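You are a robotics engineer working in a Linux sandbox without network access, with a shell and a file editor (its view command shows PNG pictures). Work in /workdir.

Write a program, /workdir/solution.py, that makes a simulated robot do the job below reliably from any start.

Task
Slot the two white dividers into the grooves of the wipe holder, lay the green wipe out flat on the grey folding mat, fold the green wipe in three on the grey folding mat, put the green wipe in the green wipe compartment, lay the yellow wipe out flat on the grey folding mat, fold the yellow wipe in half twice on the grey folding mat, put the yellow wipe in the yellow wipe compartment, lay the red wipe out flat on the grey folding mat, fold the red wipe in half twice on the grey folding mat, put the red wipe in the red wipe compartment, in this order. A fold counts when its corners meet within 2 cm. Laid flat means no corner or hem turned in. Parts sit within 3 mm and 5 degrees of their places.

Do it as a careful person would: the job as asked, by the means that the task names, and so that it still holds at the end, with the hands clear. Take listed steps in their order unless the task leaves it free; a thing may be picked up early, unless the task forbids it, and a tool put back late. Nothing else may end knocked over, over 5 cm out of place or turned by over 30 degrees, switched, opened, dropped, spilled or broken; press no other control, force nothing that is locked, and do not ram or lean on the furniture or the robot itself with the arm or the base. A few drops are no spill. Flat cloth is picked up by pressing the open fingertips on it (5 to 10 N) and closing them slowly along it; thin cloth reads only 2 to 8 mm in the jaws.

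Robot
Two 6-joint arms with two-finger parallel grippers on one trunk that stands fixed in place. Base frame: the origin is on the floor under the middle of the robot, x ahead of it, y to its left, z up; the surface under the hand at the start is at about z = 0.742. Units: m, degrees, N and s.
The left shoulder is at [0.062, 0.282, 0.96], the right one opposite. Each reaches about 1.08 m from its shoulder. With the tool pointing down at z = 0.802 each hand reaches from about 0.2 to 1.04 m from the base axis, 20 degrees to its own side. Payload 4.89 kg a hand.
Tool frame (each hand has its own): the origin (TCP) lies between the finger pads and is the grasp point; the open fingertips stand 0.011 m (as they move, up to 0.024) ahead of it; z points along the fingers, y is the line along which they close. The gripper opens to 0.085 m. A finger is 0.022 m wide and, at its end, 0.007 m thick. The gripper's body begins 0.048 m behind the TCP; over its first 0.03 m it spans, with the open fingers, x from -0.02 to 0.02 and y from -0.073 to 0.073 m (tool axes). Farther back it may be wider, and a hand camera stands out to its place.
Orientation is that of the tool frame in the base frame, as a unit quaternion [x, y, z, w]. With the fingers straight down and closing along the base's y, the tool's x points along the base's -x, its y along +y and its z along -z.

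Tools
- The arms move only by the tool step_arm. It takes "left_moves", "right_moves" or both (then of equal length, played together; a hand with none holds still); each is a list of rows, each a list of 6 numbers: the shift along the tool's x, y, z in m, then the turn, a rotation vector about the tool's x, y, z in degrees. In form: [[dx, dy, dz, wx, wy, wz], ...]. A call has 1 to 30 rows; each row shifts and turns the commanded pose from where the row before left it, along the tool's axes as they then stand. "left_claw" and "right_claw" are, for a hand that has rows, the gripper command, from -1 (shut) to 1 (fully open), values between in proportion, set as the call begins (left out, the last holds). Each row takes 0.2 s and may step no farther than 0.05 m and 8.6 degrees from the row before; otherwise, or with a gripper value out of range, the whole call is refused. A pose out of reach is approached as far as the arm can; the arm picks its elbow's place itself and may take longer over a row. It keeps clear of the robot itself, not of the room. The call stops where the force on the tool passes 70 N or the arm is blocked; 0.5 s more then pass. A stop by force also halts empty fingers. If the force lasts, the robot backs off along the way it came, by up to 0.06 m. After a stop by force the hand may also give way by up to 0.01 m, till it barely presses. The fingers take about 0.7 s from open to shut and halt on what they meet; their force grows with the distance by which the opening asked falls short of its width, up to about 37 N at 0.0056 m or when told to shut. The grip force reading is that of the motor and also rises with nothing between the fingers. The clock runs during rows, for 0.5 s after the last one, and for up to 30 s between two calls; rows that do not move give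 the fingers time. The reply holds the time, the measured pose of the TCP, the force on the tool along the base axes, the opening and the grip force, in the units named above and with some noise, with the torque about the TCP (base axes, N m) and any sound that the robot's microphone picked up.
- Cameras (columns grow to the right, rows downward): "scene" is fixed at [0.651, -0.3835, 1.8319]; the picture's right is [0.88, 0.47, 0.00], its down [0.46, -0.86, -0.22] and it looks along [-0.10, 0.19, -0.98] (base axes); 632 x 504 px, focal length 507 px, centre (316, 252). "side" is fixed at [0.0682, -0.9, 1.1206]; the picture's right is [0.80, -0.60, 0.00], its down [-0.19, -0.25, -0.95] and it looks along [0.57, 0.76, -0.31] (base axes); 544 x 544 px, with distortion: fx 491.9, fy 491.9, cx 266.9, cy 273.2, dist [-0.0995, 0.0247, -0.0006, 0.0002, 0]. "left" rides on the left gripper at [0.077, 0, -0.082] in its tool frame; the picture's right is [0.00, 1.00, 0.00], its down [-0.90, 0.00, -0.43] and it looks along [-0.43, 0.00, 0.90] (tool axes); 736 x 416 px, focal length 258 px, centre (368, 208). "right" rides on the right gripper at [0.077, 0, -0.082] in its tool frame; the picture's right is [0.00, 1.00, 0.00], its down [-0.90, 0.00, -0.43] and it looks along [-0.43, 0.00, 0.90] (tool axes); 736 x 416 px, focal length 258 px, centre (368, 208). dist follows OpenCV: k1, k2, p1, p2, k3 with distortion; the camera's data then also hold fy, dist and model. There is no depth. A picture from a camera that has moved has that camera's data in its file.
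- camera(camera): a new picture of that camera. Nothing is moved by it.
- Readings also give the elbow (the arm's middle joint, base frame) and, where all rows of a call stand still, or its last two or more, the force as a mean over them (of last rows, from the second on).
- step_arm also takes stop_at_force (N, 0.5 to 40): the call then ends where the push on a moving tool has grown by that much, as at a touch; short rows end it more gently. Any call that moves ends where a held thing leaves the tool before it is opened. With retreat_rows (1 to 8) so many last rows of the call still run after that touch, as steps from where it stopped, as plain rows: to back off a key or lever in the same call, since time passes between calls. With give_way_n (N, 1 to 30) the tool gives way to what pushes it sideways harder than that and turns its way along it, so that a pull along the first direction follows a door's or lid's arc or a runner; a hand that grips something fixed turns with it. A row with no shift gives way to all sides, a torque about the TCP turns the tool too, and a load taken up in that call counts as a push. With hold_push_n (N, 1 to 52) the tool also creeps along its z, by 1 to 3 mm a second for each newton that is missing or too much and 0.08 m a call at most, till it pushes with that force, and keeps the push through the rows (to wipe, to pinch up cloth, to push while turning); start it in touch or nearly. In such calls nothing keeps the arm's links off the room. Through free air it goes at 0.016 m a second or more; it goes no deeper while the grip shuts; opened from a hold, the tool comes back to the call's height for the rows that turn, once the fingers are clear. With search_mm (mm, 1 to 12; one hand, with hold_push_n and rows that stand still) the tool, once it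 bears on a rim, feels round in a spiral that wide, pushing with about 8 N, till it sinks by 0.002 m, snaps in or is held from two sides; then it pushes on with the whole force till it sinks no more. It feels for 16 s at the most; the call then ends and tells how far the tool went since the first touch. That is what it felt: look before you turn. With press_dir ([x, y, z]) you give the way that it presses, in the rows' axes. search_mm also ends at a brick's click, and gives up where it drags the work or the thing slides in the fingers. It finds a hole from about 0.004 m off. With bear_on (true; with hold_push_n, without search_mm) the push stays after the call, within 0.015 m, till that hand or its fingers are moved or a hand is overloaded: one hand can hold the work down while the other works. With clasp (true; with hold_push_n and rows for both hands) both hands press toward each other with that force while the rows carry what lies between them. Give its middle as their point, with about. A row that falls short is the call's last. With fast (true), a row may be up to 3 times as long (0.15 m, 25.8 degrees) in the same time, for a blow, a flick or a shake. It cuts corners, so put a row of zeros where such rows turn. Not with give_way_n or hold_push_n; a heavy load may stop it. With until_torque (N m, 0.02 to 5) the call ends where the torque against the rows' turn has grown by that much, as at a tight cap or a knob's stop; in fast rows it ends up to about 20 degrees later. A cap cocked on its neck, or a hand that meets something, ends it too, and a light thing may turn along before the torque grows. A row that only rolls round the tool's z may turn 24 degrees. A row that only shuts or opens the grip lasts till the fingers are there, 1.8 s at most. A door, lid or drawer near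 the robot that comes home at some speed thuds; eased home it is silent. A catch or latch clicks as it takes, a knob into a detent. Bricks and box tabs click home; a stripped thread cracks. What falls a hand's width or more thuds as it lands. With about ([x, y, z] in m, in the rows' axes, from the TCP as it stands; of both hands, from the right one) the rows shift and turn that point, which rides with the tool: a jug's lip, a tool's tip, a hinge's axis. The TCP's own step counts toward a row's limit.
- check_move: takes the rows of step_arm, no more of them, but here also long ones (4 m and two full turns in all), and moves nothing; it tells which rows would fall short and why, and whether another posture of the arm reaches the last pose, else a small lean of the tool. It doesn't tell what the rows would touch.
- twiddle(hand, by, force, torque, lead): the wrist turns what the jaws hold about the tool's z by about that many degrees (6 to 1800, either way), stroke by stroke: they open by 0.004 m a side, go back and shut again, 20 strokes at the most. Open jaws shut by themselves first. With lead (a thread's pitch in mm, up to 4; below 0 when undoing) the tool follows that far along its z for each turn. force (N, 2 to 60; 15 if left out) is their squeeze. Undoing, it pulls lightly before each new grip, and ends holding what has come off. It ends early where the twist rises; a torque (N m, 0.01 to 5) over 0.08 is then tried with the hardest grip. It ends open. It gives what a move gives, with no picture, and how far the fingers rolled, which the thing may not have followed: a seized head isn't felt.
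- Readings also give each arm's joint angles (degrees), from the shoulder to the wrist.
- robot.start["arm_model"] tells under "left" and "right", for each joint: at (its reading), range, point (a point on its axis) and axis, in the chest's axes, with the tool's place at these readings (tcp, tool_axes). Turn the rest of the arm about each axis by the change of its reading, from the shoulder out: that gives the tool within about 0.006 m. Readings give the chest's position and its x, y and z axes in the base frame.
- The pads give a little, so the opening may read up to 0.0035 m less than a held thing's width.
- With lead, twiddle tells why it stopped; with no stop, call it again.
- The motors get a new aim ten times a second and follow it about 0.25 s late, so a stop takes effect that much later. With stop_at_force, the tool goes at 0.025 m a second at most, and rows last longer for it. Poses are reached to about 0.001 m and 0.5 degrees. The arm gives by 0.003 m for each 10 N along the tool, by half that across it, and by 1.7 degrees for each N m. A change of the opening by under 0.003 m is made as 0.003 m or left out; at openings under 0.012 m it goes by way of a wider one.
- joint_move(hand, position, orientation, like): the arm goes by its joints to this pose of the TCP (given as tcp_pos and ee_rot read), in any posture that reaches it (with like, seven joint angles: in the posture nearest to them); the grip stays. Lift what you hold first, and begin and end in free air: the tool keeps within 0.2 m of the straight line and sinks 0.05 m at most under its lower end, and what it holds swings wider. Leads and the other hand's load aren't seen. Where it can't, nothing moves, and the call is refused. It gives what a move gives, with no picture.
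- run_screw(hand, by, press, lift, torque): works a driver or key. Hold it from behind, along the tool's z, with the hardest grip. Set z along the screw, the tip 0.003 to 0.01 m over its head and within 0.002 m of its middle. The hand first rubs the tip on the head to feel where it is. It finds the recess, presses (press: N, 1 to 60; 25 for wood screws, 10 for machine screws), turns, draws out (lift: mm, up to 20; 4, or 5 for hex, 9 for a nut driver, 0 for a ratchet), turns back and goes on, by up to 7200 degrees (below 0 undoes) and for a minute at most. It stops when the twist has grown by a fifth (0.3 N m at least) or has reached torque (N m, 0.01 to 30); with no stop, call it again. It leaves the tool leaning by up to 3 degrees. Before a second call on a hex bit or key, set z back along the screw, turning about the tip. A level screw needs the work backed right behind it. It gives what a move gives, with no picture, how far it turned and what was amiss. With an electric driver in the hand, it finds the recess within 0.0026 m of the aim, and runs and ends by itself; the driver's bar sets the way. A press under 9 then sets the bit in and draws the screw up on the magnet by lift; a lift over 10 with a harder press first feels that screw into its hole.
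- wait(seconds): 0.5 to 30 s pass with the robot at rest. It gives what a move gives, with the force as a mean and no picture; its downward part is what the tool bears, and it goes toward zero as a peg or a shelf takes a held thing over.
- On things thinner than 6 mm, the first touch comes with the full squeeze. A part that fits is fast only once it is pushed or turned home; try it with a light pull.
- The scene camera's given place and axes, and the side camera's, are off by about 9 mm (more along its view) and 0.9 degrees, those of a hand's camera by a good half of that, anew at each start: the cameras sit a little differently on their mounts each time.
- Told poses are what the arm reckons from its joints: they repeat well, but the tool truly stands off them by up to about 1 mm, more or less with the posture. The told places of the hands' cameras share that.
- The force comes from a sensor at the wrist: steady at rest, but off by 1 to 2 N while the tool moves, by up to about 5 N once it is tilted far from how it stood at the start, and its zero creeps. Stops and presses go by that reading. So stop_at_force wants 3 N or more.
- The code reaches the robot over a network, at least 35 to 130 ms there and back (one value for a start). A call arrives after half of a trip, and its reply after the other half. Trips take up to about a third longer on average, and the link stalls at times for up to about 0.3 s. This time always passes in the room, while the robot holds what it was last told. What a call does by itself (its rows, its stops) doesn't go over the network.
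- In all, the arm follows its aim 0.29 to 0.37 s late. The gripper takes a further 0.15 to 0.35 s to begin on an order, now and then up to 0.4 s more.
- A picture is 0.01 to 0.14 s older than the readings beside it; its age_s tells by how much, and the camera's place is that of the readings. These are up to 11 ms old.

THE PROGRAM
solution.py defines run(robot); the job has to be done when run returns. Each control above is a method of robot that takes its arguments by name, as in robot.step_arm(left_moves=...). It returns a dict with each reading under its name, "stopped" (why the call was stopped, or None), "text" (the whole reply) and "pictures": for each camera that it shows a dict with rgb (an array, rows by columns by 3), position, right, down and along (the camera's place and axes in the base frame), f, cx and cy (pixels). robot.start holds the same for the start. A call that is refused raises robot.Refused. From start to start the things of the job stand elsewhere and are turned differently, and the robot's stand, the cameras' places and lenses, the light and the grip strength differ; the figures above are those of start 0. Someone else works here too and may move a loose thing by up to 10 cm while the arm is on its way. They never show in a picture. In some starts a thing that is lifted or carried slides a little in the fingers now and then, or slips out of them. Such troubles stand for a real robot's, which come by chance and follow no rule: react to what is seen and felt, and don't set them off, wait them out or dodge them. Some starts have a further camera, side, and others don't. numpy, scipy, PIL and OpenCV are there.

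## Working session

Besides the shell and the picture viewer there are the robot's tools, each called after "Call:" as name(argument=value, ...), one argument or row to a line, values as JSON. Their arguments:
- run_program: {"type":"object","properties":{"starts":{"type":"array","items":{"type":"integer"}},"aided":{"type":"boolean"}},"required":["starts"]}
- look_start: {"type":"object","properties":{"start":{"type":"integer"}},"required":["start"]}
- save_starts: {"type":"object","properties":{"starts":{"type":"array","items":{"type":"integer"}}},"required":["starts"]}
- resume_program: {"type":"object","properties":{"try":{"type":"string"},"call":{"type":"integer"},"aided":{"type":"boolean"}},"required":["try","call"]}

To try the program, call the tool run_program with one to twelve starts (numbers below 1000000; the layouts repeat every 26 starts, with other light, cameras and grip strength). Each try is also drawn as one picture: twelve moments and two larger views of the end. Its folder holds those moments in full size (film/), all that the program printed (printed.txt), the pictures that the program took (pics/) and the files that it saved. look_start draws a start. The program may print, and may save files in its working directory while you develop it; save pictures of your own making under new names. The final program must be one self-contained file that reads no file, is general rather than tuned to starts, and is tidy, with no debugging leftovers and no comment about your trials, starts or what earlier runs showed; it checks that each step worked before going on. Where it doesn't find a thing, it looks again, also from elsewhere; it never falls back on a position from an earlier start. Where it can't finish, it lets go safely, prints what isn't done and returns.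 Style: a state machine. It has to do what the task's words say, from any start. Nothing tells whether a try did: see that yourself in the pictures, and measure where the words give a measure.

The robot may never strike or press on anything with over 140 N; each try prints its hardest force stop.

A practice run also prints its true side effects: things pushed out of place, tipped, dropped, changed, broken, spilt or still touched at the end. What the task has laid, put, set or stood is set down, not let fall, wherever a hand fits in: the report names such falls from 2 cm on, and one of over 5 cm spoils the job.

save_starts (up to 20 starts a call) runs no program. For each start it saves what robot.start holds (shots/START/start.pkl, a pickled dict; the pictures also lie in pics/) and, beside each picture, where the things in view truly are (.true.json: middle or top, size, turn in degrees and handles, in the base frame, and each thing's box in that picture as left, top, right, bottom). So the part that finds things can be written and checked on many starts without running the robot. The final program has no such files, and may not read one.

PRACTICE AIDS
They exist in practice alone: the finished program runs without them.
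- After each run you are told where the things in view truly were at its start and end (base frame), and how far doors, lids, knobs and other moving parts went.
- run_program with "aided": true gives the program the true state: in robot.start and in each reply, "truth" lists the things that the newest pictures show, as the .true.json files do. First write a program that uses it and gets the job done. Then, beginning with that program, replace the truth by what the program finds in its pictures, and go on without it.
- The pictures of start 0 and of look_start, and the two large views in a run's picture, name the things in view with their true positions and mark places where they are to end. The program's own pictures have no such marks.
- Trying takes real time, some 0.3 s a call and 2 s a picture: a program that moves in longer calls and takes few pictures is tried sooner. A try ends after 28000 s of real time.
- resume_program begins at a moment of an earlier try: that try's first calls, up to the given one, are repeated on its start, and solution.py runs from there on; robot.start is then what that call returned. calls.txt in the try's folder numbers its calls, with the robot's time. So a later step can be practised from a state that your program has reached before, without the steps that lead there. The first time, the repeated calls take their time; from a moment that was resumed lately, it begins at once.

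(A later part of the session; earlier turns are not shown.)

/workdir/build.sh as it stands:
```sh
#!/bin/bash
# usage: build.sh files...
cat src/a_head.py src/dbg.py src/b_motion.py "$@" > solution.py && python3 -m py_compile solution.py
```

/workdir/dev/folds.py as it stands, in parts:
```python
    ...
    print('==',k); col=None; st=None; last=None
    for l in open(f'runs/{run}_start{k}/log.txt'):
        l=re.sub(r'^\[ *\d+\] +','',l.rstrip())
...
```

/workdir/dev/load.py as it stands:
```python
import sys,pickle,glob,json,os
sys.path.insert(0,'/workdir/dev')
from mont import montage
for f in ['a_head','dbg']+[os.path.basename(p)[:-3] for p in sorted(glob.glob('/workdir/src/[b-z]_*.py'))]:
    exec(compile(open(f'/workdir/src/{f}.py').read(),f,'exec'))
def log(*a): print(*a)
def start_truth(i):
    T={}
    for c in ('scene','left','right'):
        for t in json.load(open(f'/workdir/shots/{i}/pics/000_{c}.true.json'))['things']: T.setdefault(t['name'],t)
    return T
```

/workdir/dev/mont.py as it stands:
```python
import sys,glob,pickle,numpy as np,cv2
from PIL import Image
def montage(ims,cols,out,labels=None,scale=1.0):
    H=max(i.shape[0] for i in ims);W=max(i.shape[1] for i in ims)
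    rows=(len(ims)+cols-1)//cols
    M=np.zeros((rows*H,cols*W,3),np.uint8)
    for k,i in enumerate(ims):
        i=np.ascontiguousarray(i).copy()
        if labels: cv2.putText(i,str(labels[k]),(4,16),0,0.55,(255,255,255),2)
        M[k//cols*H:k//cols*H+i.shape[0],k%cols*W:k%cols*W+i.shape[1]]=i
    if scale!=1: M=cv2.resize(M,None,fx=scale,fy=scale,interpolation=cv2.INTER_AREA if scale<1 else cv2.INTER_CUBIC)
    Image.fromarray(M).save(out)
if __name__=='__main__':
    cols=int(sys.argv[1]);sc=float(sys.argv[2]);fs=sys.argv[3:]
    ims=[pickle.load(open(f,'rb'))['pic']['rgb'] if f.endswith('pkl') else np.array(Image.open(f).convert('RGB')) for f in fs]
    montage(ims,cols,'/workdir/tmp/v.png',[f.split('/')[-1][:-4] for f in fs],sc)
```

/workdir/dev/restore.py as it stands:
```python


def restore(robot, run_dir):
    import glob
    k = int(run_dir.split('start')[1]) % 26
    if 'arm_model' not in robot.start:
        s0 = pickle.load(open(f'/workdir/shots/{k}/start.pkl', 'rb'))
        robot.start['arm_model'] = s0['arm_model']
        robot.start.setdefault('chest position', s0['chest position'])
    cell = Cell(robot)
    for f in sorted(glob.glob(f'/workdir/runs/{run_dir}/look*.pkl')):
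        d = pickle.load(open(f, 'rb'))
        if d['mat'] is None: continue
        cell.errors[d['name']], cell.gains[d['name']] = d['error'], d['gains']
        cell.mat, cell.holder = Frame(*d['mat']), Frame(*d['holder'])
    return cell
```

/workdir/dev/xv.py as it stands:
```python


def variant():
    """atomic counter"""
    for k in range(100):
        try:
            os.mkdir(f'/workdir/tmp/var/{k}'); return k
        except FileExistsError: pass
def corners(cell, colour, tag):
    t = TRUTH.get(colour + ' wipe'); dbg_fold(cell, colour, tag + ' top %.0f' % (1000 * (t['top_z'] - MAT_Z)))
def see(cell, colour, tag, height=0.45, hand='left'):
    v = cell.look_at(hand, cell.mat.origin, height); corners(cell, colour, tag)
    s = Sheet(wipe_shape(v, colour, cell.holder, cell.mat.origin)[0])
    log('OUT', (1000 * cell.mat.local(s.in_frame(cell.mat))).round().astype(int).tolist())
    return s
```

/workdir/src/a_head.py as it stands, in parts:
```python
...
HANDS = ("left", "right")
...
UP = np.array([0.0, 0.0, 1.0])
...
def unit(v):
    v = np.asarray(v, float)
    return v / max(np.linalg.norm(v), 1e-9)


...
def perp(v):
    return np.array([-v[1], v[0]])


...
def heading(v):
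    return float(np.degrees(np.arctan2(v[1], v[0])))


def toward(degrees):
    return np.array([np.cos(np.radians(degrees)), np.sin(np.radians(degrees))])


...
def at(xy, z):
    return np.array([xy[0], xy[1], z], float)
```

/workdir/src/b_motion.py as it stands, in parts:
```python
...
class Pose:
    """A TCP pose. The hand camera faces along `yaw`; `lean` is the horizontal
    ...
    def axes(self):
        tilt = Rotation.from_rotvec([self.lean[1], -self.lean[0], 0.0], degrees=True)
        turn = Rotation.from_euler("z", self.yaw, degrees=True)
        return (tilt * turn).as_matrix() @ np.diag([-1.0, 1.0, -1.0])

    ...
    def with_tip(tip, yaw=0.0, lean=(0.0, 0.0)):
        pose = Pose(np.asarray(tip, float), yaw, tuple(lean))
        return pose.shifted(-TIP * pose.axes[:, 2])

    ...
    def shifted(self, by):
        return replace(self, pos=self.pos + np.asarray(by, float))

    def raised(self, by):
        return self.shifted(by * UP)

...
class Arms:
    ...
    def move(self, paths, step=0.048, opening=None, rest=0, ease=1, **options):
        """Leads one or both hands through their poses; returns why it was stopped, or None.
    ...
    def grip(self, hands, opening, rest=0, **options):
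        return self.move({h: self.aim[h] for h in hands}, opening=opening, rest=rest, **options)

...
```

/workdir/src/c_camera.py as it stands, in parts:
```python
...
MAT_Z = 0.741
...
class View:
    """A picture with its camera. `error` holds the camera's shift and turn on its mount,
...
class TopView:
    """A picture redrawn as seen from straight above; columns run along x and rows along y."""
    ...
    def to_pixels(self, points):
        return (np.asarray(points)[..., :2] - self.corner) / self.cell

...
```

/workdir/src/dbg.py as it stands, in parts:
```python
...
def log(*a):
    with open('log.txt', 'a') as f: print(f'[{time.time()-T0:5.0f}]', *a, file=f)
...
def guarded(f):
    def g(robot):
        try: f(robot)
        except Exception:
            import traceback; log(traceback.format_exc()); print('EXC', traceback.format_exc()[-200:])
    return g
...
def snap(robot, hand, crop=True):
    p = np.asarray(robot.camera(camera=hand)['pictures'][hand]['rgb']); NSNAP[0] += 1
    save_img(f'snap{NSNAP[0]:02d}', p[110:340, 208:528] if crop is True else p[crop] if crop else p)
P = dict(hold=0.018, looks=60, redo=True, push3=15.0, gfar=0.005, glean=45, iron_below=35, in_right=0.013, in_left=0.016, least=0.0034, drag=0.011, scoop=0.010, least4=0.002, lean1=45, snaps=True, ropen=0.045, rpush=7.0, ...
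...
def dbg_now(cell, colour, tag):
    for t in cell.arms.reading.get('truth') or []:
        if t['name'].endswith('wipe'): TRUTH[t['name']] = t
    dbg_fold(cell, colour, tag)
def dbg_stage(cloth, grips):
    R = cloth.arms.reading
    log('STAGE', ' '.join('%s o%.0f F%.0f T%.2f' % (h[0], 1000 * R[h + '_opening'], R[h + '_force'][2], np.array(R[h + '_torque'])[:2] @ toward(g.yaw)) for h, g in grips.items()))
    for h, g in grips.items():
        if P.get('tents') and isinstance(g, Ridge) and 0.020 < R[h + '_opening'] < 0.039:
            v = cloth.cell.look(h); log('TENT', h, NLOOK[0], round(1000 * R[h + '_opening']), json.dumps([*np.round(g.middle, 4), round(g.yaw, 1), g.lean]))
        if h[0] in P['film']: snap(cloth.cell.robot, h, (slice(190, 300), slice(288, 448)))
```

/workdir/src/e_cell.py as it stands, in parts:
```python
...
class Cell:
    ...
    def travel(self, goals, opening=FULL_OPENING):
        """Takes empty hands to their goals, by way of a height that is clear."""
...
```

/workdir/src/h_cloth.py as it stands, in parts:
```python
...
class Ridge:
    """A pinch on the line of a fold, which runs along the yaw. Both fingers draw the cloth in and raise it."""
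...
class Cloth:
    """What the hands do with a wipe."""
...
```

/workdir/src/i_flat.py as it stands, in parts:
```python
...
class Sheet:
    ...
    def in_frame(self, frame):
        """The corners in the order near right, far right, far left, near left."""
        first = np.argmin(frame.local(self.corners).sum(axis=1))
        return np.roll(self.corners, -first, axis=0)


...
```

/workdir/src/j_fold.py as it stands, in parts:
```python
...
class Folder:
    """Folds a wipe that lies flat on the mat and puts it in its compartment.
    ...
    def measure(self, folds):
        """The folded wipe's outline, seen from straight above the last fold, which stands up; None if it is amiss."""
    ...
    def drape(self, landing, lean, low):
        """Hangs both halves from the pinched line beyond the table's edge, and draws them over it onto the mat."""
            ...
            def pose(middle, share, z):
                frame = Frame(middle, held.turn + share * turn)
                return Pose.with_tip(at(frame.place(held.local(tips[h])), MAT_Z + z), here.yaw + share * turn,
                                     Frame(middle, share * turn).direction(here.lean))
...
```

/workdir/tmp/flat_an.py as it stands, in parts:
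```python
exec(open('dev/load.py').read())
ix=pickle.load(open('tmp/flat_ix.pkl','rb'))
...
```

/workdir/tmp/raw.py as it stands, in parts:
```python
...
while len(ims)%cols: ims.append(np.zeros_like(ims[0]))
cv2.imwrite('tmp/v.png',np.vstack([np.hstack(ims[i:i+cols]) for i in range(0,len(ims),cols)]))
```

```bash
cd /workdir && cat > dev/tents.py <<'E'
"""python3 dev/tents.py RUN hand fold(1|2) cols scale starts"""
import sys,re,pickle,glob,cv2,numpy as np
run,hand,fold,cols,sc=sys.argv[1],sys.argv[2],sys.argv[3],int(sys.argv[4]),float(sys.argv[5]); ims=[]
for k in sys.argv[6:]:
    for l in open(f'runs/{run}_start{k}/log.txt'):
        m=re.search(r'TENT (\w+) (\d+) (\d+) \[.*, (\S+)\]',l)
        if m and m.group(1)[0] in hand and (float(m.group(4))!=0)==(fold=='2'):
            d=pickle.load(open(glob.glob(f'runs/{run}_start{k}/look{int(m.group(2)):03d}_*.pkl')[0],'rb'))
            im=np.ascontiguousarray(np.clip(d['pic']['rgb'][185:295,298:438,::-1]*1.4,0,255)).astype(np.uint8)
            im=cv2.resize(im,None,fx=sc,fy=sc,interpolation=cv2.INTER_CUBIC); cv2.putText(im,f'{k}{m.group(1)[0]} o{m.group(3)}',(3,12),0,0.4,(255,255,255),1); ims.append(im)
while len(ims)%cols: ims.append(np.zeros_like(ims[0]))
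cv2.imwrite('tmp/v.png',np.vstack([np.hstack(ims[i:i+cols]) for i in range(0,len(ims),cols)]))
E
python3 dev/tents.py 083 r 2 6 1.7 22 1 5 15 9 14 24 23 10; grep -A22 'STATE FOLD' runs/083_start22/log.txt | tail -22 | cut -c9-200
```

```text
  t=152.5 (1.3s, real 0.6) l [0.4478, 0.1447, 0.8598] e0 F[-0.6, 0.3, 1.1] o0.0853 r [0.4464, -0.126, 0.8603] e1 F[1.1, 0.4, -0.3] o0.0853 {'fast': True}  
  t=155.2 (2.7s, real 1.7) l [0.4798, 0.4163, 1.0483] e2 F[0.2, 0.2, 0.4] o0.0447 r [0.4476, 0.0076, 0.8114] e1 F[2.1, -0.3, -0.3] o0.0451 {'fast': True}  
look 24 right
moved? 713 0
  t=157.3 (2.1s, real 4.0) r [0.4478, 0.0087, 0.7706] e1 F[1.3, 0.7, -0.2] o0.0451   
  t=158.9 (1.6s, real 4.1) r [0.4496, 0.0088, 0.7681] e2 F[0.0, 0.2, 3.4] o0.0456 {'hold_push_n': 3}  
  t=160.2 (1.3s, real 3.1) r [0.4593, 0.0092, 0.7685] e2 F[0.7, 0.2, 0.3] o0.0451 {'hold_push_n': 3}  
  t=161.4 (1.2s, real 2.8) r [0.4602, 0.0088, 0.7981] e1 F[1.9, 0.6, -0.4] o0.0451   
  t=162.3 (0.9s, real 0.6) l [0.4798, 0.4164, 1.0484] e0 F[-0.1, 0.1, 0.6] o0.0447 r [0.4594, 0.0083, 0.8596] e1 F[0.7, -0.4, -0.3] o0.0451 {'fast': True}  
  t=164.4 (2.1s, real 1.5) l [0.5706, 0.0072, 0.8104] e2 F[1.1, -0.4, 0.4] o0.0451 r [0.4435, 0.0075, 0.8113] e1 F[1.2, 0.0, -0.4] o0.0451 {'fast': True}  
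look 25 right
moved? 591 0
  t=165.7 (1.3s, real 1.3) r [0.4437, 0.0079, 0.7691] e1 F[2.1, 0.8, 0.2] o0.0451 l [0.5719, 0.0072, 0.7694] e0 F[2.0, -0.1, 0.1] o0.0447   
  t=167.0 (1.3s, real 2.8) r [0.4451, 0.008, 0.7673] e3 F[-2.6, 0.4, 9.3] o0.046 l [0.571, 0.0072, 0.767] e3 F[3.5, 0.1, 4.3] o0.0451 {'hold_push_n': 7.0}  
STAGE r o46 F9 T-0.16 l o45 F4 T0.03
  t=168.6 (1.6s, real 4.4) r [0.4432, 0.009, 0.7683] e2 F[3.0, 0.7, 6.4] o0.0357 l [0.5716, 0.007, 0.7682] e1 F[0.7, -0.2, 6.4] o0.0336 {'hold_push_n': 7.0}  
STAGE r o36 F6 T0.07 l o34 F6 T-0.03
look 26 right
TENT right 26 36 [0.4521, 0.0084, -0.4, 25.0]
look 27 left
TENT left 27 34 [0.5626, 0.0072, -0.4, -25.0]
  t=170.4 (1.8s, real 4.4) r [0.4421, 0.0076, 0.7693] e2 F[3.4, -1.3, 8.8] o0.0248 l [0.5733, 0.0069, 0.7686] e1 F[-1.7, -1.3, 7.4] o0.0248 {'hold_push_n': 7.0}  
```

View /workdir/tmp/v.png

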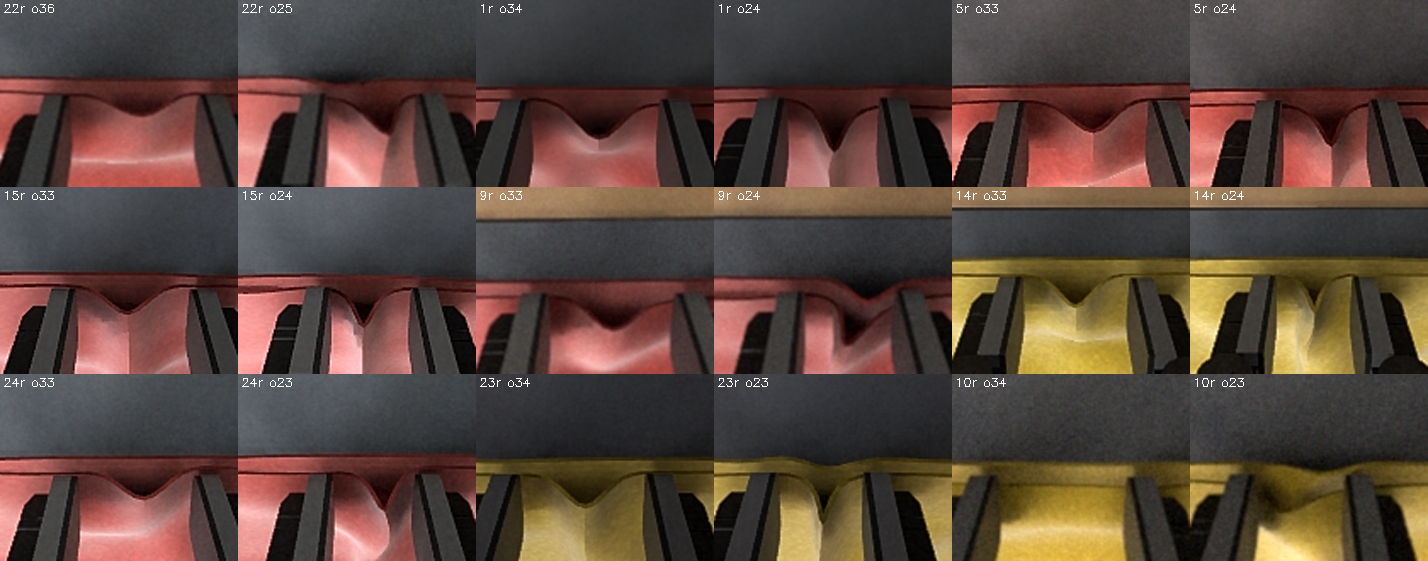

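```bash
cd /workdir && cat > tmp/hem.py <<'E'
exec(open('dev/load.py').read())
import re
def view_of(d):
    pic=dict(d['pic']); pic['rgb']=np.asarray(pic['rgb'],np.float32)*np.asarray(d['gains'],np.float32)
    return View(d['name'],pic,d['error'])
ims=[]
for k in sys.argv[2:]:
    L=open(f'runs/{sys.argv[1]}_start{k}/log.txt').read()
    m=re.search(r'TENT right (\d+) \d+ \[(\S+), (\S+), (\S+), 25',L); n=int(m.group(1)); mid=np.array([float(m.group(2)),float(m.group(3))]); yaw=float(m.group(4))
    col='red' if 'red' in L else 'yellow'
    row=[]
    for j in (n-2,n-1,n):
        d=pickle.load(open(glob.glob(f'runs/{sys.argv[1]}_start{k}/look{j:03d}_*.pkl')[0],'rb')); v=view_of(d)
        near=mid-0.013*toward(yaw)
        top=TopView(v,near,0.045,MAT_Z+0.002,0.00035); im=np.clip(top.rgb*1.4,0,255).astype(np.uint8)[:,70:-50,::-1].copy()
        for dx in (0,0.010): 
            u=top.to_pixels(near+(dx,0))-(70,0); cv2.line(im,(int(u[0]),0),(int(u[0]),25),(255,255,255),1);cv2.line(im,(int(u[0]),118),(int(u[0]),138),(255,255,255),1)
        cv2.putText(im,k,(3,250),0,0.4,(255,255,255),1)
        row.append(im)
    ims.append(np.hstack(row))
while len(ims)%3: ims.append(np.zeros_like(ims[0]))
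cv2.imwrite('tmp/v.png',np.vstack([np.hstack(ims[i:i+3]) for i in range(0,len(ims),3)]))
E
python3 tmp/hem.py 083 22 1 5 15 9 14 24 23 10
```

```text
(no output)
```

View /workdir/tmp/v.png

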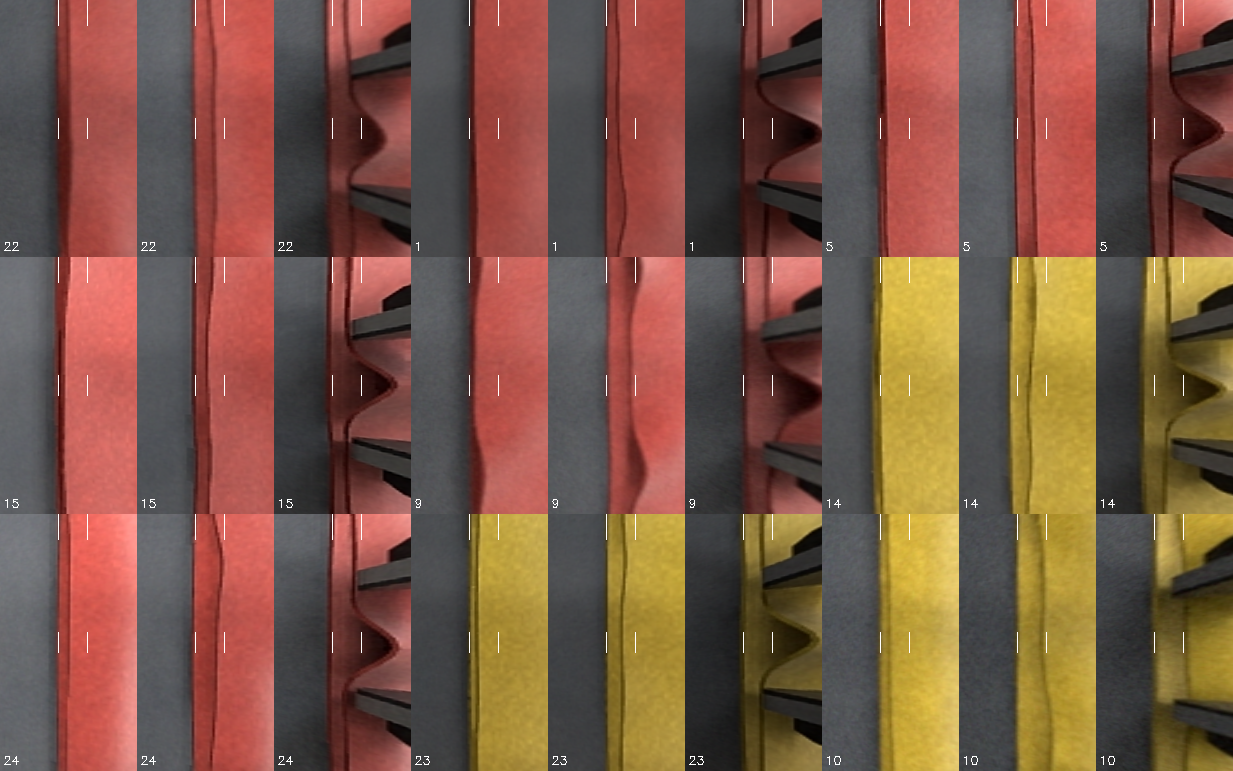

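```bash
cd /workdir && ls -t dev/e*.py | head -12 | tr '\n' ' '; for f in e28 e29 e30 e31 e32 e33; do echo "--- $f"; cat dev/$f.py | cut -c1-220 | head -32; done
```

```text
dev/e34.py dev/e33.py dev/e32.py dev/e31.py dev/e30.py dev/e29.py dev/e28.py dev/e27.py dev/e26.py dev/e25.py dev/e24.py dev/e23.py --- e28
def run(robot):
    cell = restore(robot, '025_start22'); arms = cell.arms; cloth = Cloth(cell); colour = P['colour'] = 'red'
    v = variant()
    P.update([dict(second=0.012, drop2=0.0015, push2=10.0), dict(second=0.020, drop2=0.0015, push2=10.0), dict(second=0.012)][v]); P['least'] = 0.001
    s = see(cell, colour, 'before')
    f = Folder(cell, cloth, colour)
    f.fold(s, 1)
    s = see(cell, colour, 'after', 0.25); snap(robot, 'left', (slice(60, 300), slice(160, 420)))
run = guarded(run)
--- e29
def out(cell, colour, tag):
    v = cell.look_at('left', cell.mat.origin, 0.45); corners(cell, colour, tag)
    s = Sheet(wipe_shape(v, colour, cell.holder, cell.mat.origin)[0])
    log('OUT', (1000 * cell.mat.local(s.in_frame(cell.mat))).round().astype(int).tolist())
    save_img('snap%02d' % NLOOK[0], TopView(v, s.middle, 0.12).rgb.astype(np.uint8))
    return s
def run(robot):
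    cell = restore(robot, '025_start22'); arms = cell.arms; cloth = Cloth(cell); colour = P['colour'] = 'red'
    v = variant()
    s = out(cell, colour, 'before'); nr, fr, fl, nl = s.in_frame(cell.mat)
    # push at the nested spine with two fingers
    def push(edge, way, far, opening):
        p = Pose.with_tip(at(edge - 0.02 * way, MAT_Z + 0.0005 - tip_shortfall(opening)), wrap(heading(way), 180))
        cell.travel({'left': p.raised(0.04)}, opening=opening); arms.move({'left': p}, step=0.02)
        arms.move({'left': p.shifted(at((far + 0.009) * way, 0))}, step=0.006); log('PINCH F', arms.force('left'))
        arms.move({'left': [arms.aim['left'].shifted(at(-0.01 * way, 0.002)), arms.aim['left'].shifted(at(-0.01 * way, 0.05))]}, step=0.02)
    push((nr + fr) / 2, perp(unit(fr - nr)), 0.04, 0.07)
    s = out(cell, colour, 'pushed y'); nr, fr, fl, nl = s.in_frame(cell.mat)
    # press and drag along the nested spine
    p = Pose.with_tip(at(s.middle + (-0.04, 0.0), MAT_Z + 0.007 - tip_shortfall(0.07)), 0.0)
    cell.travel({'left': p.raised(0.04)}, opening=0.07); arms.move({'left': p}, step=0.02)
    arms.grip(['left'], None, rest=4, hold_push_n=4)
    arms.move({'left': arms.aim['left'].shifted((-0.04, 0, 0))}, step=0.006, hold_push_n=4)
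    arms.move({'left': arms.aim['left'].raised(0.05)}, step=0.02)
    s = out(cell, colour, 'dragged x')
run = guarded(run)
--- e30
def run(robot):
    cell = restore(robot, '025_start22'); arms = cell.arms; cloth = Cloth(cell); colour = P['colour'] = 'red'; mat = cell.mat
    v = variant()
    s = see(cell, colour, 'flat'); nr, fr, fl, nl = s.in_frame(mat)
    near, far = (nr + nl) / 2, (fr + fl) / 2; ahead = unit(far - near); way = perp(ahead)
    grips = {'left': Ridge(far - 0.026 * ahead, ahead, heading(ahead)), 'right': Ridge(near + 0.004 * ahead, ahead, heading(ahead))}
    ridge_pinch(robot, cell, grips)
    st(cell, colour, 'pinched')
    drape(cell, cloth, grips, way, mat.place((0, 0.045)) - s.middle, lean=45, low=0.008)
    st(cell, colour, 'laid')
    arms.move({h: arms.aim[h].raised(0.005) for h in grips}, opening=0.016, rest=1)
    arms.move({h: [arms.aim[h].shifted(at(a * way, u)) for a, u in ((0.025, 0.012), (0.035, 0.06))] for h in grips}, step=0.015)
    st(cell, colour, 'released')
    s = close_up(robot, cell, colour, 'half', mat.origin); nr, fr, fl, nl = s.in_frame(mat)
    right, left = (nr + fr) / 2, (nl + fl) / 2; leftward = unit(left - right); way = -perp(leftward)
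    grips = {'left': Ridge(left - 0.005 * leftward, -leftward, heading(-leftward), 25), 'right': Ridge(right + 0.001 * leftward, leftward, heading(leftward), 25)}
    ridge_pinch(robot, cell, grips)
    st(cell, colour, 'pinched')
    drape(cell, cloth, grips, way, mat.place((0.05, 0.0)) - s.middle, lean=0, low=0.004)
    st(cell, colour, 'laid')
    arms.grip(grips, 0.018, rest=1)
    arms.move({h: arms.aim[h].shifted(-0.06 * arms.aim[h].axes[:, 2]) for h in grips}, step=0.015)
    s = close_up(robot, cell, colour, 'quarter', mat.origin, 0.11, 0.28)
run = guarded(run)
--- e31
def run(robot):
    cell = restore(robot, '025_start22'); arms = cell.arms; cloth = Cloth(cell); colour = P['colour'] = 'red'; mat = cell.mat
    v = variant(); crop = (slice(150, 320), slice(283, 453))
    s = see(cell, colour, 'half'); nr, fr, fl, nl = s.in_frame(mat)
    right, left = (nr + fr) / 2, (nl + fl) / 2; leftward = unit(left - right); way = -perp(leftward)
    inl, drag = [(0.002, 0.010), (-0.001, 0.013)][v]
    grips = {'left': Ridge(left - inl * leftward, -leftward, heading(-leftward), 25), 'right': Ridge(right + 0.003 * leftward, leftward, heading(leftward), 25)}
    p = replace(grips['right'], point=right + 0.008 * leftward).pose(0.046)
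    cell.travel({'left': cell.parked('left'), 'right': p.raised(0.04)}, opening=0.046)
    arms.move({'right': p.raised(0.004)}, step=0.022)
    arms.grip(['right'], None, rest=3, hold_push_n=3)
    arms.move({'right': arms.aim['right'].shifted(at(drag * leftward, 0))}, step=0.005, hold_push_n=3)
    arms.move({'right': arms.aim['right'].raised(0.03)}, step=0.02); st(cell, colour, 'dragged'); snap(robot, 'right', crop)
    ridge_pinch(robot, cell, grips, shot='right')
    snap(robot, 'left', crop)
    st(cell, colour, 'pinched')
    arms.move({h: arms.aim[h].raised(0.03) for h in grips}, step=0.02); snap(robot, 'right', crop)
    arms.move({h: arms.aim[h].raised(-0.0) for h in grips}, step=0.02)
    for h in grips: arms.aim[h] = arms.aim[h]
    drape(cell, cloth, grips, way, mat.place((0.05, 0.0)) - s.middle, lean=0, low=0.004, base=-0.03)
    st(cell, colour, 'laid')
    arms.grip(grips, 0.018, rest=1)
    arms.move({h: arms.aim[h].shifted(-0.06 * arms.aim[h].axes[:, 2]) for h in grips}, step=0.015)
    s = close_up(robot, cell, colour, 'quarter', mat.origin, 0.11, 0.28)
run = guarded(run)
--- e32
def run(robot):
    cell = restore(robot, '025_start22'); arms = cell.arms; cloth = Cloth(cell); colour = P['colour'] = 'red'; mat = cell.mat
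    v = variant(); crop = (slice(150, 320), slice(283, 453))
    view = cell.look_at('right', mat.place((0.06, 0.0)), 0.26); corners(cell, colour, 'start')
    s = Sheet(wipe_shape(view, colour, cell.holder, mat.origin)[0]); nr, fr, fl, nl = s.in_frame(mat)
    log('OUT', (1000 * mat.local(s.in_frame(mat))).round().astype(int).tolist())
    inward = perp(unit(fl - fr)); nose = (fl + fr) / 2
    scoop(robot, cell, 'right', nose, inward)
    st(cell, colour, 'pinched')
    here = arms.aim['right']; place = Frame(cell.holder.place(LABELS[colour]), cell.holder.turn)
    yaw = here.yaw + wrap(place.turn - heading(-inward))
    def pose(x, z): return Pose.with_tip(at(place.place((x, 0)), z), yaw)
    cloth.carry({'right': [Pose.with_tip(at(here.tip[:2] + 0.02 * inward, MAT_Z + 0.06), here.yaw, 15 * inward), Pose.with_tip(at(here.tip[:2] + 0.07 * inward, RIM_Z + 0.16), here.yaw), pose(-0.13, RIM_Z + 0.16)]}, step=
    dbg_hang(cloth, 'right', 'high %.4f' % arms.opening('right'))
    cloth.carry({'right': [pose(-0.13, RIM_Z + 0.09), pose(-0.06, RIM_Z + 0.08), pose(0.01, RIM_Z + 0.035), pose(0.056, FLOOR_Z + 0.008)]}, step=0.022, ease=2)
    dbg_hang(cloth, 'right', 'laid'); st(cell, colour, 'laid')
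    arms.grip(['right'], 0.02, rest=1)
    arms.move({'right': arms.aim['right'].raised(0.08)}, step=0.02)
    st(cell, colour, 'stowed')
    cell.travel({'right': cell.viewpoint('right', place.origin, 0.30)}); snap(robot, 'right', (slice(85, 255), slice(283, 453)))
run = guarded(run)
--- e33
def run(robot):
    cell = restore(robot, '025_start22'); arms = cell.arms; cloth = Cloth(cell); colour = P['colour'] = 'red'; mat = cell.mat
    v = variant()
    s = see(cell, colour, 'flat'); nr, fr, fl, nl = s.in_frame(mat); c = 0.277 / 16
    ends = {'left': (nl, unit(fl - nl)), 'right': (nr, unit(fr - nr))}
    grips = {h: Ridge(p + 5 * c * w - SIDE[h] * 0.004 * perp(w), -SIDE[h] * perp(w), heading(-SIDE[h] * perp(w))) for h, (p, w) in ends.items()}
    ridge_pinch(robot, cell, grips)
    st(cell, colour, 'pinched')
    way = unit(fl + fr - nl - nr); here = dict(arms.aim)
    def poses(*places): return {h: [Pose.with_tip(at(p.tip[:2] + x * way, MAT_Z + z), p.yaw, -l * way) for x, z, l in places] for h, p in here.items()}
    cloth.carry(poses((0.03, 0.045, 0), (0.075, 0.088, 0), (0.10, 0.086, 10), (0.135, 0.045, 30), (9 * c, 0.009, 45)), step=0.018, ease=2)
    st(cell, colour, 'laid')
    arms.move({h: arms.aim[h].raised(0.005) for h in grips}, opening=0.016, rest=1)
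    arms.move({h: [arms.aim[h].shifted(at(a * way, u)) for a, u in ((0.025, 0.012), (0.035, 0.06))] for h in grips}, step=0.015)
    s = close_up(robot, cell, colour, 'third', mat.place((0.07, 0)), 0.16); nr, fr, fl, nl = s.in_frame(mat)
    end_pinch(robot, cell, 'right', (nr + fr) / 2, perp(unit(fr - nr)), 0.037, 0.002, 15)
    st(cell, colour, 'pinched')
    tow(robot, cell, cloth, colour)
run = guarded(run)
```

```bash
cd /workdir && tail -3 runs/080_start22/calls.txt | cut -c1-150; cat dev/lastn.sh dev/snaps.py; cat > dev/e35.py <<'E'
def ridge_close(cloth, grips):
    arms = cloth.arms; kind = next(iter(grips.values()))
    poses = {h: g.pose(kind.opening) for h, g in grips.items()}
    arms.move({h: p.raised(0.004) for h, p in poses.items()}, step=0.022)
    arms.grip(grips, None, rest=2, hold_push_n=kind.push)
    for opening in kind.stages:
        dbg_stage(cloth, grips)
        lift = {h: arms.aim[h].pos[2] - poses[h].pos[2] for h in grips}
        poses = {h: grip.pose(opening) for h, grip in grips.items()}
        arms.move({h: poses[h].raised(lift[h]) for h in grips}, opening=opening, hold_push_n=kind.push)
    dbg_stage(cloth, grips)
    arms.move({h: arms.aim[h].raised(0.0003 * kind.push) for h in grips})
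    arms.grip(grips, 0.0)
    log('PINCH', [(h[0], arms.opening(h)) for h in grips])
CROP = (slice(190, 300), slice(288, 448))
def run(robot):
    cell = restore(robot, '025_start22'); arms = cell.arms; cloth = Cloth(cell); colour = P['colour'] = 'red'; mat = cell.mat
    v = variant(); P['film'] = 'r'; P['snaps'] = False; P['tents'] = False; F = Folder(cell, cloth, colour)
    s = F.measure(1); nr, fr, fl, nl = s.in_frame(mat)
    near, far = (nr + nl) / 2, (fr + fl) / 2; ahead = perp(unit(nr + fr - nl - fl))
    tilt, up = [(15, 0.004), (0, 0.02)][v]
    grips = {"right": Ridge(near + 0.016 * ahead, heading(ahead), 25.0), "left": Ridge(far - 0.016 * ahead, heading(ahead), -25.0)}
    cell.travel({h: g.pose(0.045).raised(0.042) for h, g in grips.items()}, opening=0.045)
    ridge_close(cloth, {'left': grips['left']}); dbg_now(cell, colour, 'far')
    h = arms.aim['left']
    arms.move({'left': Pose.with_tip(h.tip + up * UP, h.yaw, -(25 + tilt) * ahead)}, step=0.01); snap(robot, 'right', CROP); dbg_now(cell, colour, 'tilted')
    ridge_close(cloth, {'right': grips['right']}); dbg_now(cell, colour, 'pinched')
    arms.move({'left': h}, step=0.01)
    F.drape(F.landings[1], 0.0, 0.009)
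    arms.grip(HANDS, 0.018, rest=1)
    arms.move({h: arms.aim[h].shifted(-0.06 * arms.aim[h].axes[:, 2]) for h in HANDS}, step=0.015)
    F.measure(2)
run = guarded(run)
E
rm -rf tmp/var; mkdir -p tmp/var; ./build.sh src/[c-j]_*.py dev/restore.py dev/xv.py dev/e35.py
```

```text
84 138.6 s step_arm
85 140.8 s step_arm
86 140.8 s camera
#!/bin/bash
# usage: lastn.sh N pattern cols
date +%T; S=""
for R in $(ls -d runs/* | tail -$1); do echo "-- $R"; grep -E "$2|Trace|Error|stopped" $R/log.txt | sed -E 's/^\[ *[0-9]+\] +//; s/TRUE //; s/\([0-9.]+s, real [0-9.]+\) //; s/0\.0/.0/g' | cut -c1-150; S="$S $(ls $R/snap* 2>/dev/null)"; done
python3 dev/snaps.py ${3:-4} ${4:-1} $S 2>/dev/null
import sys,glob,cv2,numpy as np
sys.path.insert(0,'/workdir/dev')
from mont import montage
cols=int(sys.argv[1]);sc=float(sys.argv[2]);fs=sys.argv[3:]
montage([np.clip(cv2.imread(f)[...,::-1]*1.25,0,255).astype(np.uint8) for f in fs],cols,'/workdir/tmp/v.png',[f.split('/')[-1][4:-4] for f in fs],sc)
```

Call:
resume_program(
  try="080_start22",
  call=85,
  aided=true,
)

```text
start 22: the program ran to its end; ended at 190 s after 31 calls; force stops 0; side effects: none; picture: runs/084_start22/film.png
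truly, at the start (base frame, m): white divider middle [0.701, -0.365, 0.78], turned -90.0 degrees; white divider middle [0.745, -0.365, 0.78], turned -90.0 degrees; green wipe middle [0.773, 0.044, 0.754], its own corners [[0.785, 0.085, 0.741], [0.719, 0.136, 0.751], [0.746, -0.054, 0.741], [0.843, -0.058, 0.743]], 34% lying open; grey folding mat top [0.488, -0.005, 0.741], turned -90.0 degrees; green wipe compartment top [0.594, -0.373, 0.744], turned -90.0 degrees; yellow wipe middle [0.43, 0.308, 0.756], its own corners [[0.41, 0.272, 0.741], [0.478, 0.209, 0.756], [0.455, 0.411, 0.741], [0.35, 0.363, 0.742]], 28% lying open; yellow wipe compartment top [0.432, -0.287, 0.744], turned -90.0 degrees; red wipe middle [0.723, 0.383, 0.755], its own corners [[0.694, 0.367, 0.741], [0.645, 0.306, 0.748], [0.828, 0.4, 0.741], [0.799, 0.49, 0.742]], 35% lying open; red wipe compartment top [0.432, -0.459, 0.744], turned -90.0 degrees
truly, at the end (base frame, m): white divider middle [0.701, -0.365, 0.78], turned -90.0 degrees; white divider middle [0.745, -0.365, 0.78], turned -90.0 degrees; green wipe middle [0.773, 0.044, 0.754], its own corners [[0.785, 0.085, 0.741], [0.719, 0.136, 0.751], [0.746, -0.054, 0.741], [0.843, -0.058, 0.743]], 34% lying open; grey folding mat top [0.488, -0.005, 0.741], turned -90.0 degrees; green wipe compartment top [0.594, -0.373, 0.744], turned -90.0 degrees; yellow wipe middle [0.43, 0.308, 0.756], its own corners [[0.41, 0.272, 0.741], [0.478, 0.209, 0.756], [0.455, 0.411, 0.741], [0.35, 0.363, 0.742]], 28% lying open; yellow wipe compartment top [0.432, -0.287, 0.744], turned -90.0 degrees; red wipe middle [0.5, -0.013, 0.747], its own corners [[0.445, -0.097, 0.743], [0.395, 0.004, 0.742], [0.395, 0.0, 0.751], [0.458, -0.104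, 0.746]], 33% lying open; red wipe compartment top [0.432, -0.459, 0.744], turned -90.0 degrees
```

Call:
resume_program(
  try="080_start22",
  call=85,
  aided=true,
)

```text
start 22: the program ran to its end; ended at 189 s after 31 calls; force stops 0; side effects: none; picture: runs/085_start22/film.png
truly, at the start (base frame, m): white divider middle [0.701, -0.365, 0.78], turned -90.0 degrees; white divider middle [0.745, -0.365, 0.78], turned -90.0 degrees; green wipe middle [0.773, 0.044, 0.754], its own corners [[0.785, 0.085, 0.741], [0.719, 0.136, 0.751], [0.746, -0.054, 0.741], [0.843, -0.058, 0.743]], 34% lying open; grey folding mat top [0.488, -0.005, 0.741], turned -90.0 degrees; green wipe compartment top [0.594, -0.373, 0.744], turned -90.0 degrees; yellow wipe middle [0.43, 0.308, 0.756], its own corners [[0.41, 0.272, 0.741], [0.478, 0.209, 0.756], [0.455, 0.411, 0.741], [0.35, 0.363, 0.742]], 28% lying open; yellow wipe compartment top [0.432, -0.287, 0.744], turned -90.0 degrees; red wipe middle [0.723, 0.383, 0.755], its own corners [[0.694, 0.367, 0.741], [0.645, 0.306, 0.748], [0.828, 0.4, 0.741], [0.799, 0.49, 0.742]], 35% lying open; red wipe compartment top [0.432, -0.459, 0.744], turned -90.0 degrees
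truly, at the end (base frame, m): white divider middle [0.701, -0.365, 0.78], turned -90.0 degrees; white divider middle [0.745, -0.365, 0.78], turned -90.0 degrees; green wipe middle [0.773, 0.044, 0.754], its own corners [[0.785, 0.085, 0.741], [0.719, 0.136, 0.751], [0.746, -0.054, 0.741], [0.843, -0.058, 0.743]], 34% lying open; grey folding mat top [0.488, -0.005, 0.741], turned -90.0 degrees; green wipe compartment top [0.594, -0.373, 0.744], turned -90.0 degrees; yellow wipe middle [0.43, 0.308, 0.756], its own corners [[0.41, 0.272, 0.741], [0.478, 0.209, 0.756], [0.455, 0.411, 0.741], [0.35, 0.363, 0.742]], 28% lying open; yellow wipe compartment top [0.432, -0.287, 0.744], turned -90.0 degrees; red wipe middle [0.516, -0.03, 0.746], its own corners [[0.463, -0.1, 0.742], [0.455, -0.096, 0.742], [0.451, -0.099, 0.749], [0.456, -0.1, 0.751]], 26% lying open; red wipe compartment top [0.432, -0.459, 0.744], turned -90.0 degrees
```

```bash
cd /workdir && dev/lastn.sh 2 'TRUE|PINCH|HANG|OUT' 9 1
```

```text
23:43:59
-- runs/084_start22
look1 r 0.5 -43,-127,7 -44,-126,5 -43,151,6 -43,150,7 max2d 1 3d 2
OUT [[-49, -128], [89, -125], [90, 151], [-50, 153]]
PINCH [('l', .0036)]
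far r 0.48 -35,-125,8 -37,-124,7 -29,149,6 -29,147,7 max2d 2 3d 2
tilted r 0.48 -35,-124,8 -38,-124,7 -29,149,6 -29,147,7 max2d 3 3d 3
PINCH [('r', .0021)]
pinched r 0.47 -42,-115,3 -38,-123,8 -29,149,6 -49,122,5 max2d 34 3d 34
HANG high 13,-1,-129 63,102,-151 19,118,-164 6,-7,-115
look2 r 0.33 -43,-92,2 -93,9,1 -93,5,10 -30,-99,5 max2d 15 3d 15
OUT [[-115, -86], [95, -102], [93, 35], [-56, 89]]
-- runs/085_start22
look1 r 0.5 -43,-127,7 -44,-126,5 -43,151,6 -43,150,7 max2d 1 3d 2
OUT [[-49, -128], [89, -125], [90, 151], [-50, 153]]
PINCH [('l', .004)]
far r 0.47 -34,-122,8 -37,-123,6 -32,146,6 -29,143,8 max2d 4 3d 5
tilted r 0.46 -31,-118,8 -34,-119,6 -30,144,6 -28,140,9 max2d 4 3d 5
PINCH [('r', .0071)]
pinched r 0.44 -43,-100,7 -45,-100,5 -44,127,5 -42,123,7 max2d 4 3d 5
HANG high 6,-18,-107 9,-16,-112 -6,-19,-114 -6,-18,-100
look2 r 0.26 -25,-95,1 -33,-91,1 -37,-94,8 -32,-95,10 max2d 12 3d 14
OUT [[-39, -95], [96, -86], [94, 52], [-50, 45]]
```

View /workdir/tmp/v.png

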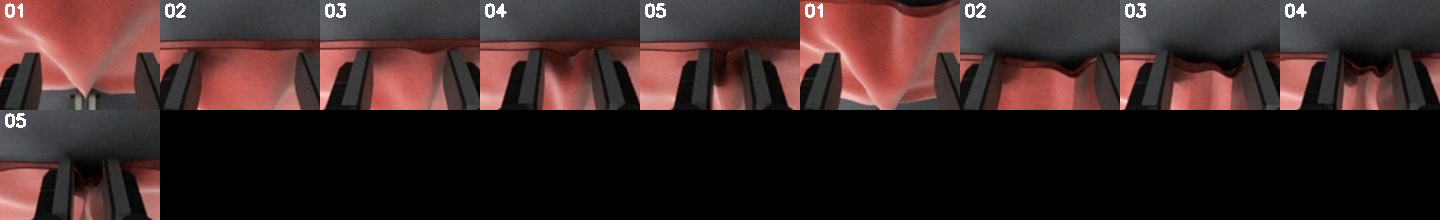

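```bash
cd /workdir && python3 - <<'E'
s=open('dev/e35.py').read()
head=s[:s.index('def run(robot):')]
open('dev/r2.py','w').write(head+'''def begin(robot):
    cell = restore(robot, '025_start22'); cloth = Cloth(cell); P['colour'] = 'red'
    P['snaps'] = False; P['tents'] = False; F = Folder(cell, cloth, 'red')
    s = F.measure(1); nr, fr, fl, nl = s.in_frame(cell.mat)
    return cell, cell.arms, cloth, F, (nr + nl) / 2, (fr + fl) / 2, perp(unit(nr + fr - nl - fl))
def end(F):
    arms = F.arms
    F.drape(F.landings[1], 0.0, 0.009)
    arms.grip(HANDS, 0.018, rest=1)
    arms.move({h: arms.aim[h].shifted(-0.06 * arms.aim[h].axes[:, 2]) for h in HANDS}, step=0.015)
    F.measure(2); snap(F.cell.robot, 'right', (slice(90, 250), slice(268, 468)))
''')
open('dev/e36.py','w').write('''def run(robot):
    cell, arms, cloth, F, near, far, ahead = begin(robot)
    v = variant(); W = (slice(130, 290), slice(268, 468))
    left = Ridge(far - 0.016 * ahead, heading(ahead), -25.0)
    cell.travel({'left': left.pose(0.045).raised(0.042), 'right': Pose.with_tip(at(near - 0.0 * ahead, MAT_Z + 0.05), heading(ahead), 35 * ahead)}, opening=0.045)
    arms.grip(['right'], 0.085)
    ridge_close(cloth, {'left': left}); dbg_now(cell, 'red', 'far'); snap(robot, 'right', W)
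    h = arms.aim['left']
    for up in (0.012, 0.024, 0.036, 0.05):
        arms.move({'left': h.raised(up)}, step=0.01); snap(robot, 'right', W); dbg_now(cell, 'red', 'up%.0f' % (1000 * up))
    for up in (0.03, 0.01, 0.0):
        arms.move({'left': h.raised(up)}, step=0.01); snap(robot, 'right', W); dbg_now(cell, 'red', 'up%.0f' % (1000 * up))
run = guarded(run)
''')
E
rm -rf tmp/var; mkdir -p tmp/var; ./build.sh src/[c-j]_*.py dev/restore.py dev/xv.py dev/r2.py dev/e36.py
```

```text
(no output)
```

Call:
resume_program(
  try="080_start22",
  call=85,
  aided=true,
)

```text
start 22: the program ran to its end; ended at 166 s after 26 calls; force stops 0; side effects: wp red is still touched; picture: runs/086_start22/film.png
truly, at the start (base frame, m): white divider middle [0.701, -0.365, 0.78], turned -90.0 degrees; white divider middle [0.745, -0.365, 0.78], turned -90.0 degrees; green wipe middle [0.773, 0.044, 0.754], its own corners [[0.785, 0.085, 0.741], [0.719, 0.136, 0.751], [0.746, -0.054, 0.741], [0.843, -0.058, 0.743]], 34% lying open; grey folding mat top [0.488, -0.005, 0.741], turned -90.0 degrees; green wipe compartment top [0.594, -0.373, 0.744], turned -90.0 degrees; yellow wipe middle [0.43, 0.308, 0.756], its own corners [[0.41, 0.272, 0.741], [0.478, 0.209, 0.756], [0.455, 0.411, 0.741], [0.35, 0.363, 0.742]], 28% lying open; yellow wipe compartment top [0.432, -0.287, 0.744], turned -90.0 degrees; red wipe middle [0.723, 0.383, 0.755], its own corners [[0.694, 0.367, 0.741], [0.645, 0.306, 0.748], [0.828, 0.4, 0.741], [0.799, 0.49, 0.742]], 35% lying open; red wipe compartment top [0.432, -0.459, 0.744], turned -90.0 degrees
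truly, at the end (base frame, m): white divider middle [0.701, -0.365, 0.78], turned -90.0 degrees; white divider middle [0.745, -0.365, 0.78], turned -90.0 degrees; green wipe middle [0.773, 0.044, 0.754], its own corners [[0.785, 0.085, 0.741], [0.719, 0.136, 0.751], [0.746, -0.054, 0.741], [0.843, -0.058, 0.743]], 34% lying open; grey folding mat top [0.488, -0.005, 0.741], turned -90.0 degrees; green wipe compartment top [0.594, -0.373, 0.744], turned -90.0 degrees; yellow wipe middle [0.43, 0.308, 0.756], its own corners [[0.41, 0.272, 0.741], [0.478, 0.209, 0.756], [0.455, 0.411, 0.741], [0.35, 0.363, 0.742]], 28% lying open; yellow wipe compartment top [0.432, -0.287, 0.744], turned -90.0 degrees; red wipe middle [0.516, 0.008, 0.746], its own corners [[0.462, -0.117, 0.748], [0.46, -0.117, 0.746], [0.464, 0.135, 0.747], [0.464, 0.133, 0.749]], 44% lying open; red wipe compartment top [0.432, -0.459, 0.744], turned -90.0 degrees
```

```bash
cd /workdir && dev/lastn.sh 1 'TRUE|PINCH|HANG' 4 1.6
```

```text
23:47:08
-- runs/086_start22
look1 r 0.5 -43,-127,7 -44,-126,5 -43,151,6 -43,150,7 max2d 1 3d 2
PINCH [('l', .0027)]
far r 0.48 -35,-125,8 -37,-124,7 -31,150,6 -30,148,7 max2d 2 3d 2
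up12 r 0.48 -34,-124,8 -37,-124,7 -31,149,6 -30,147,8 max2d 3 3d 3
up24 r 0.47 -33,-122,8 -35,-122,6 -30,148,6 -29,146,8 max2d 2 3d 3
up36 r 0.45 -30,-117,8 -32,-117,6 -28,145,6 -27,143,8 max2d 2 3d 3
up50 r 0.43 -26,-112,7 -29,-112,6 -25,140,6 -24,138,8 max2d 3 3d 3
up30 r 0.44 -26,-112,8 -28,-112,6 -24,140,6 -24,138,8 max2d 2 3d 3
up10 r 0.44 -26,-112,7 -28,-112,5 -24,140,6 -24,138,8 max2d 2 3d 3
up0 r 0.44 -26,-112,7 -28,-112,5 -24,140,6 -24,138,8 max2d 2 3d 3
```

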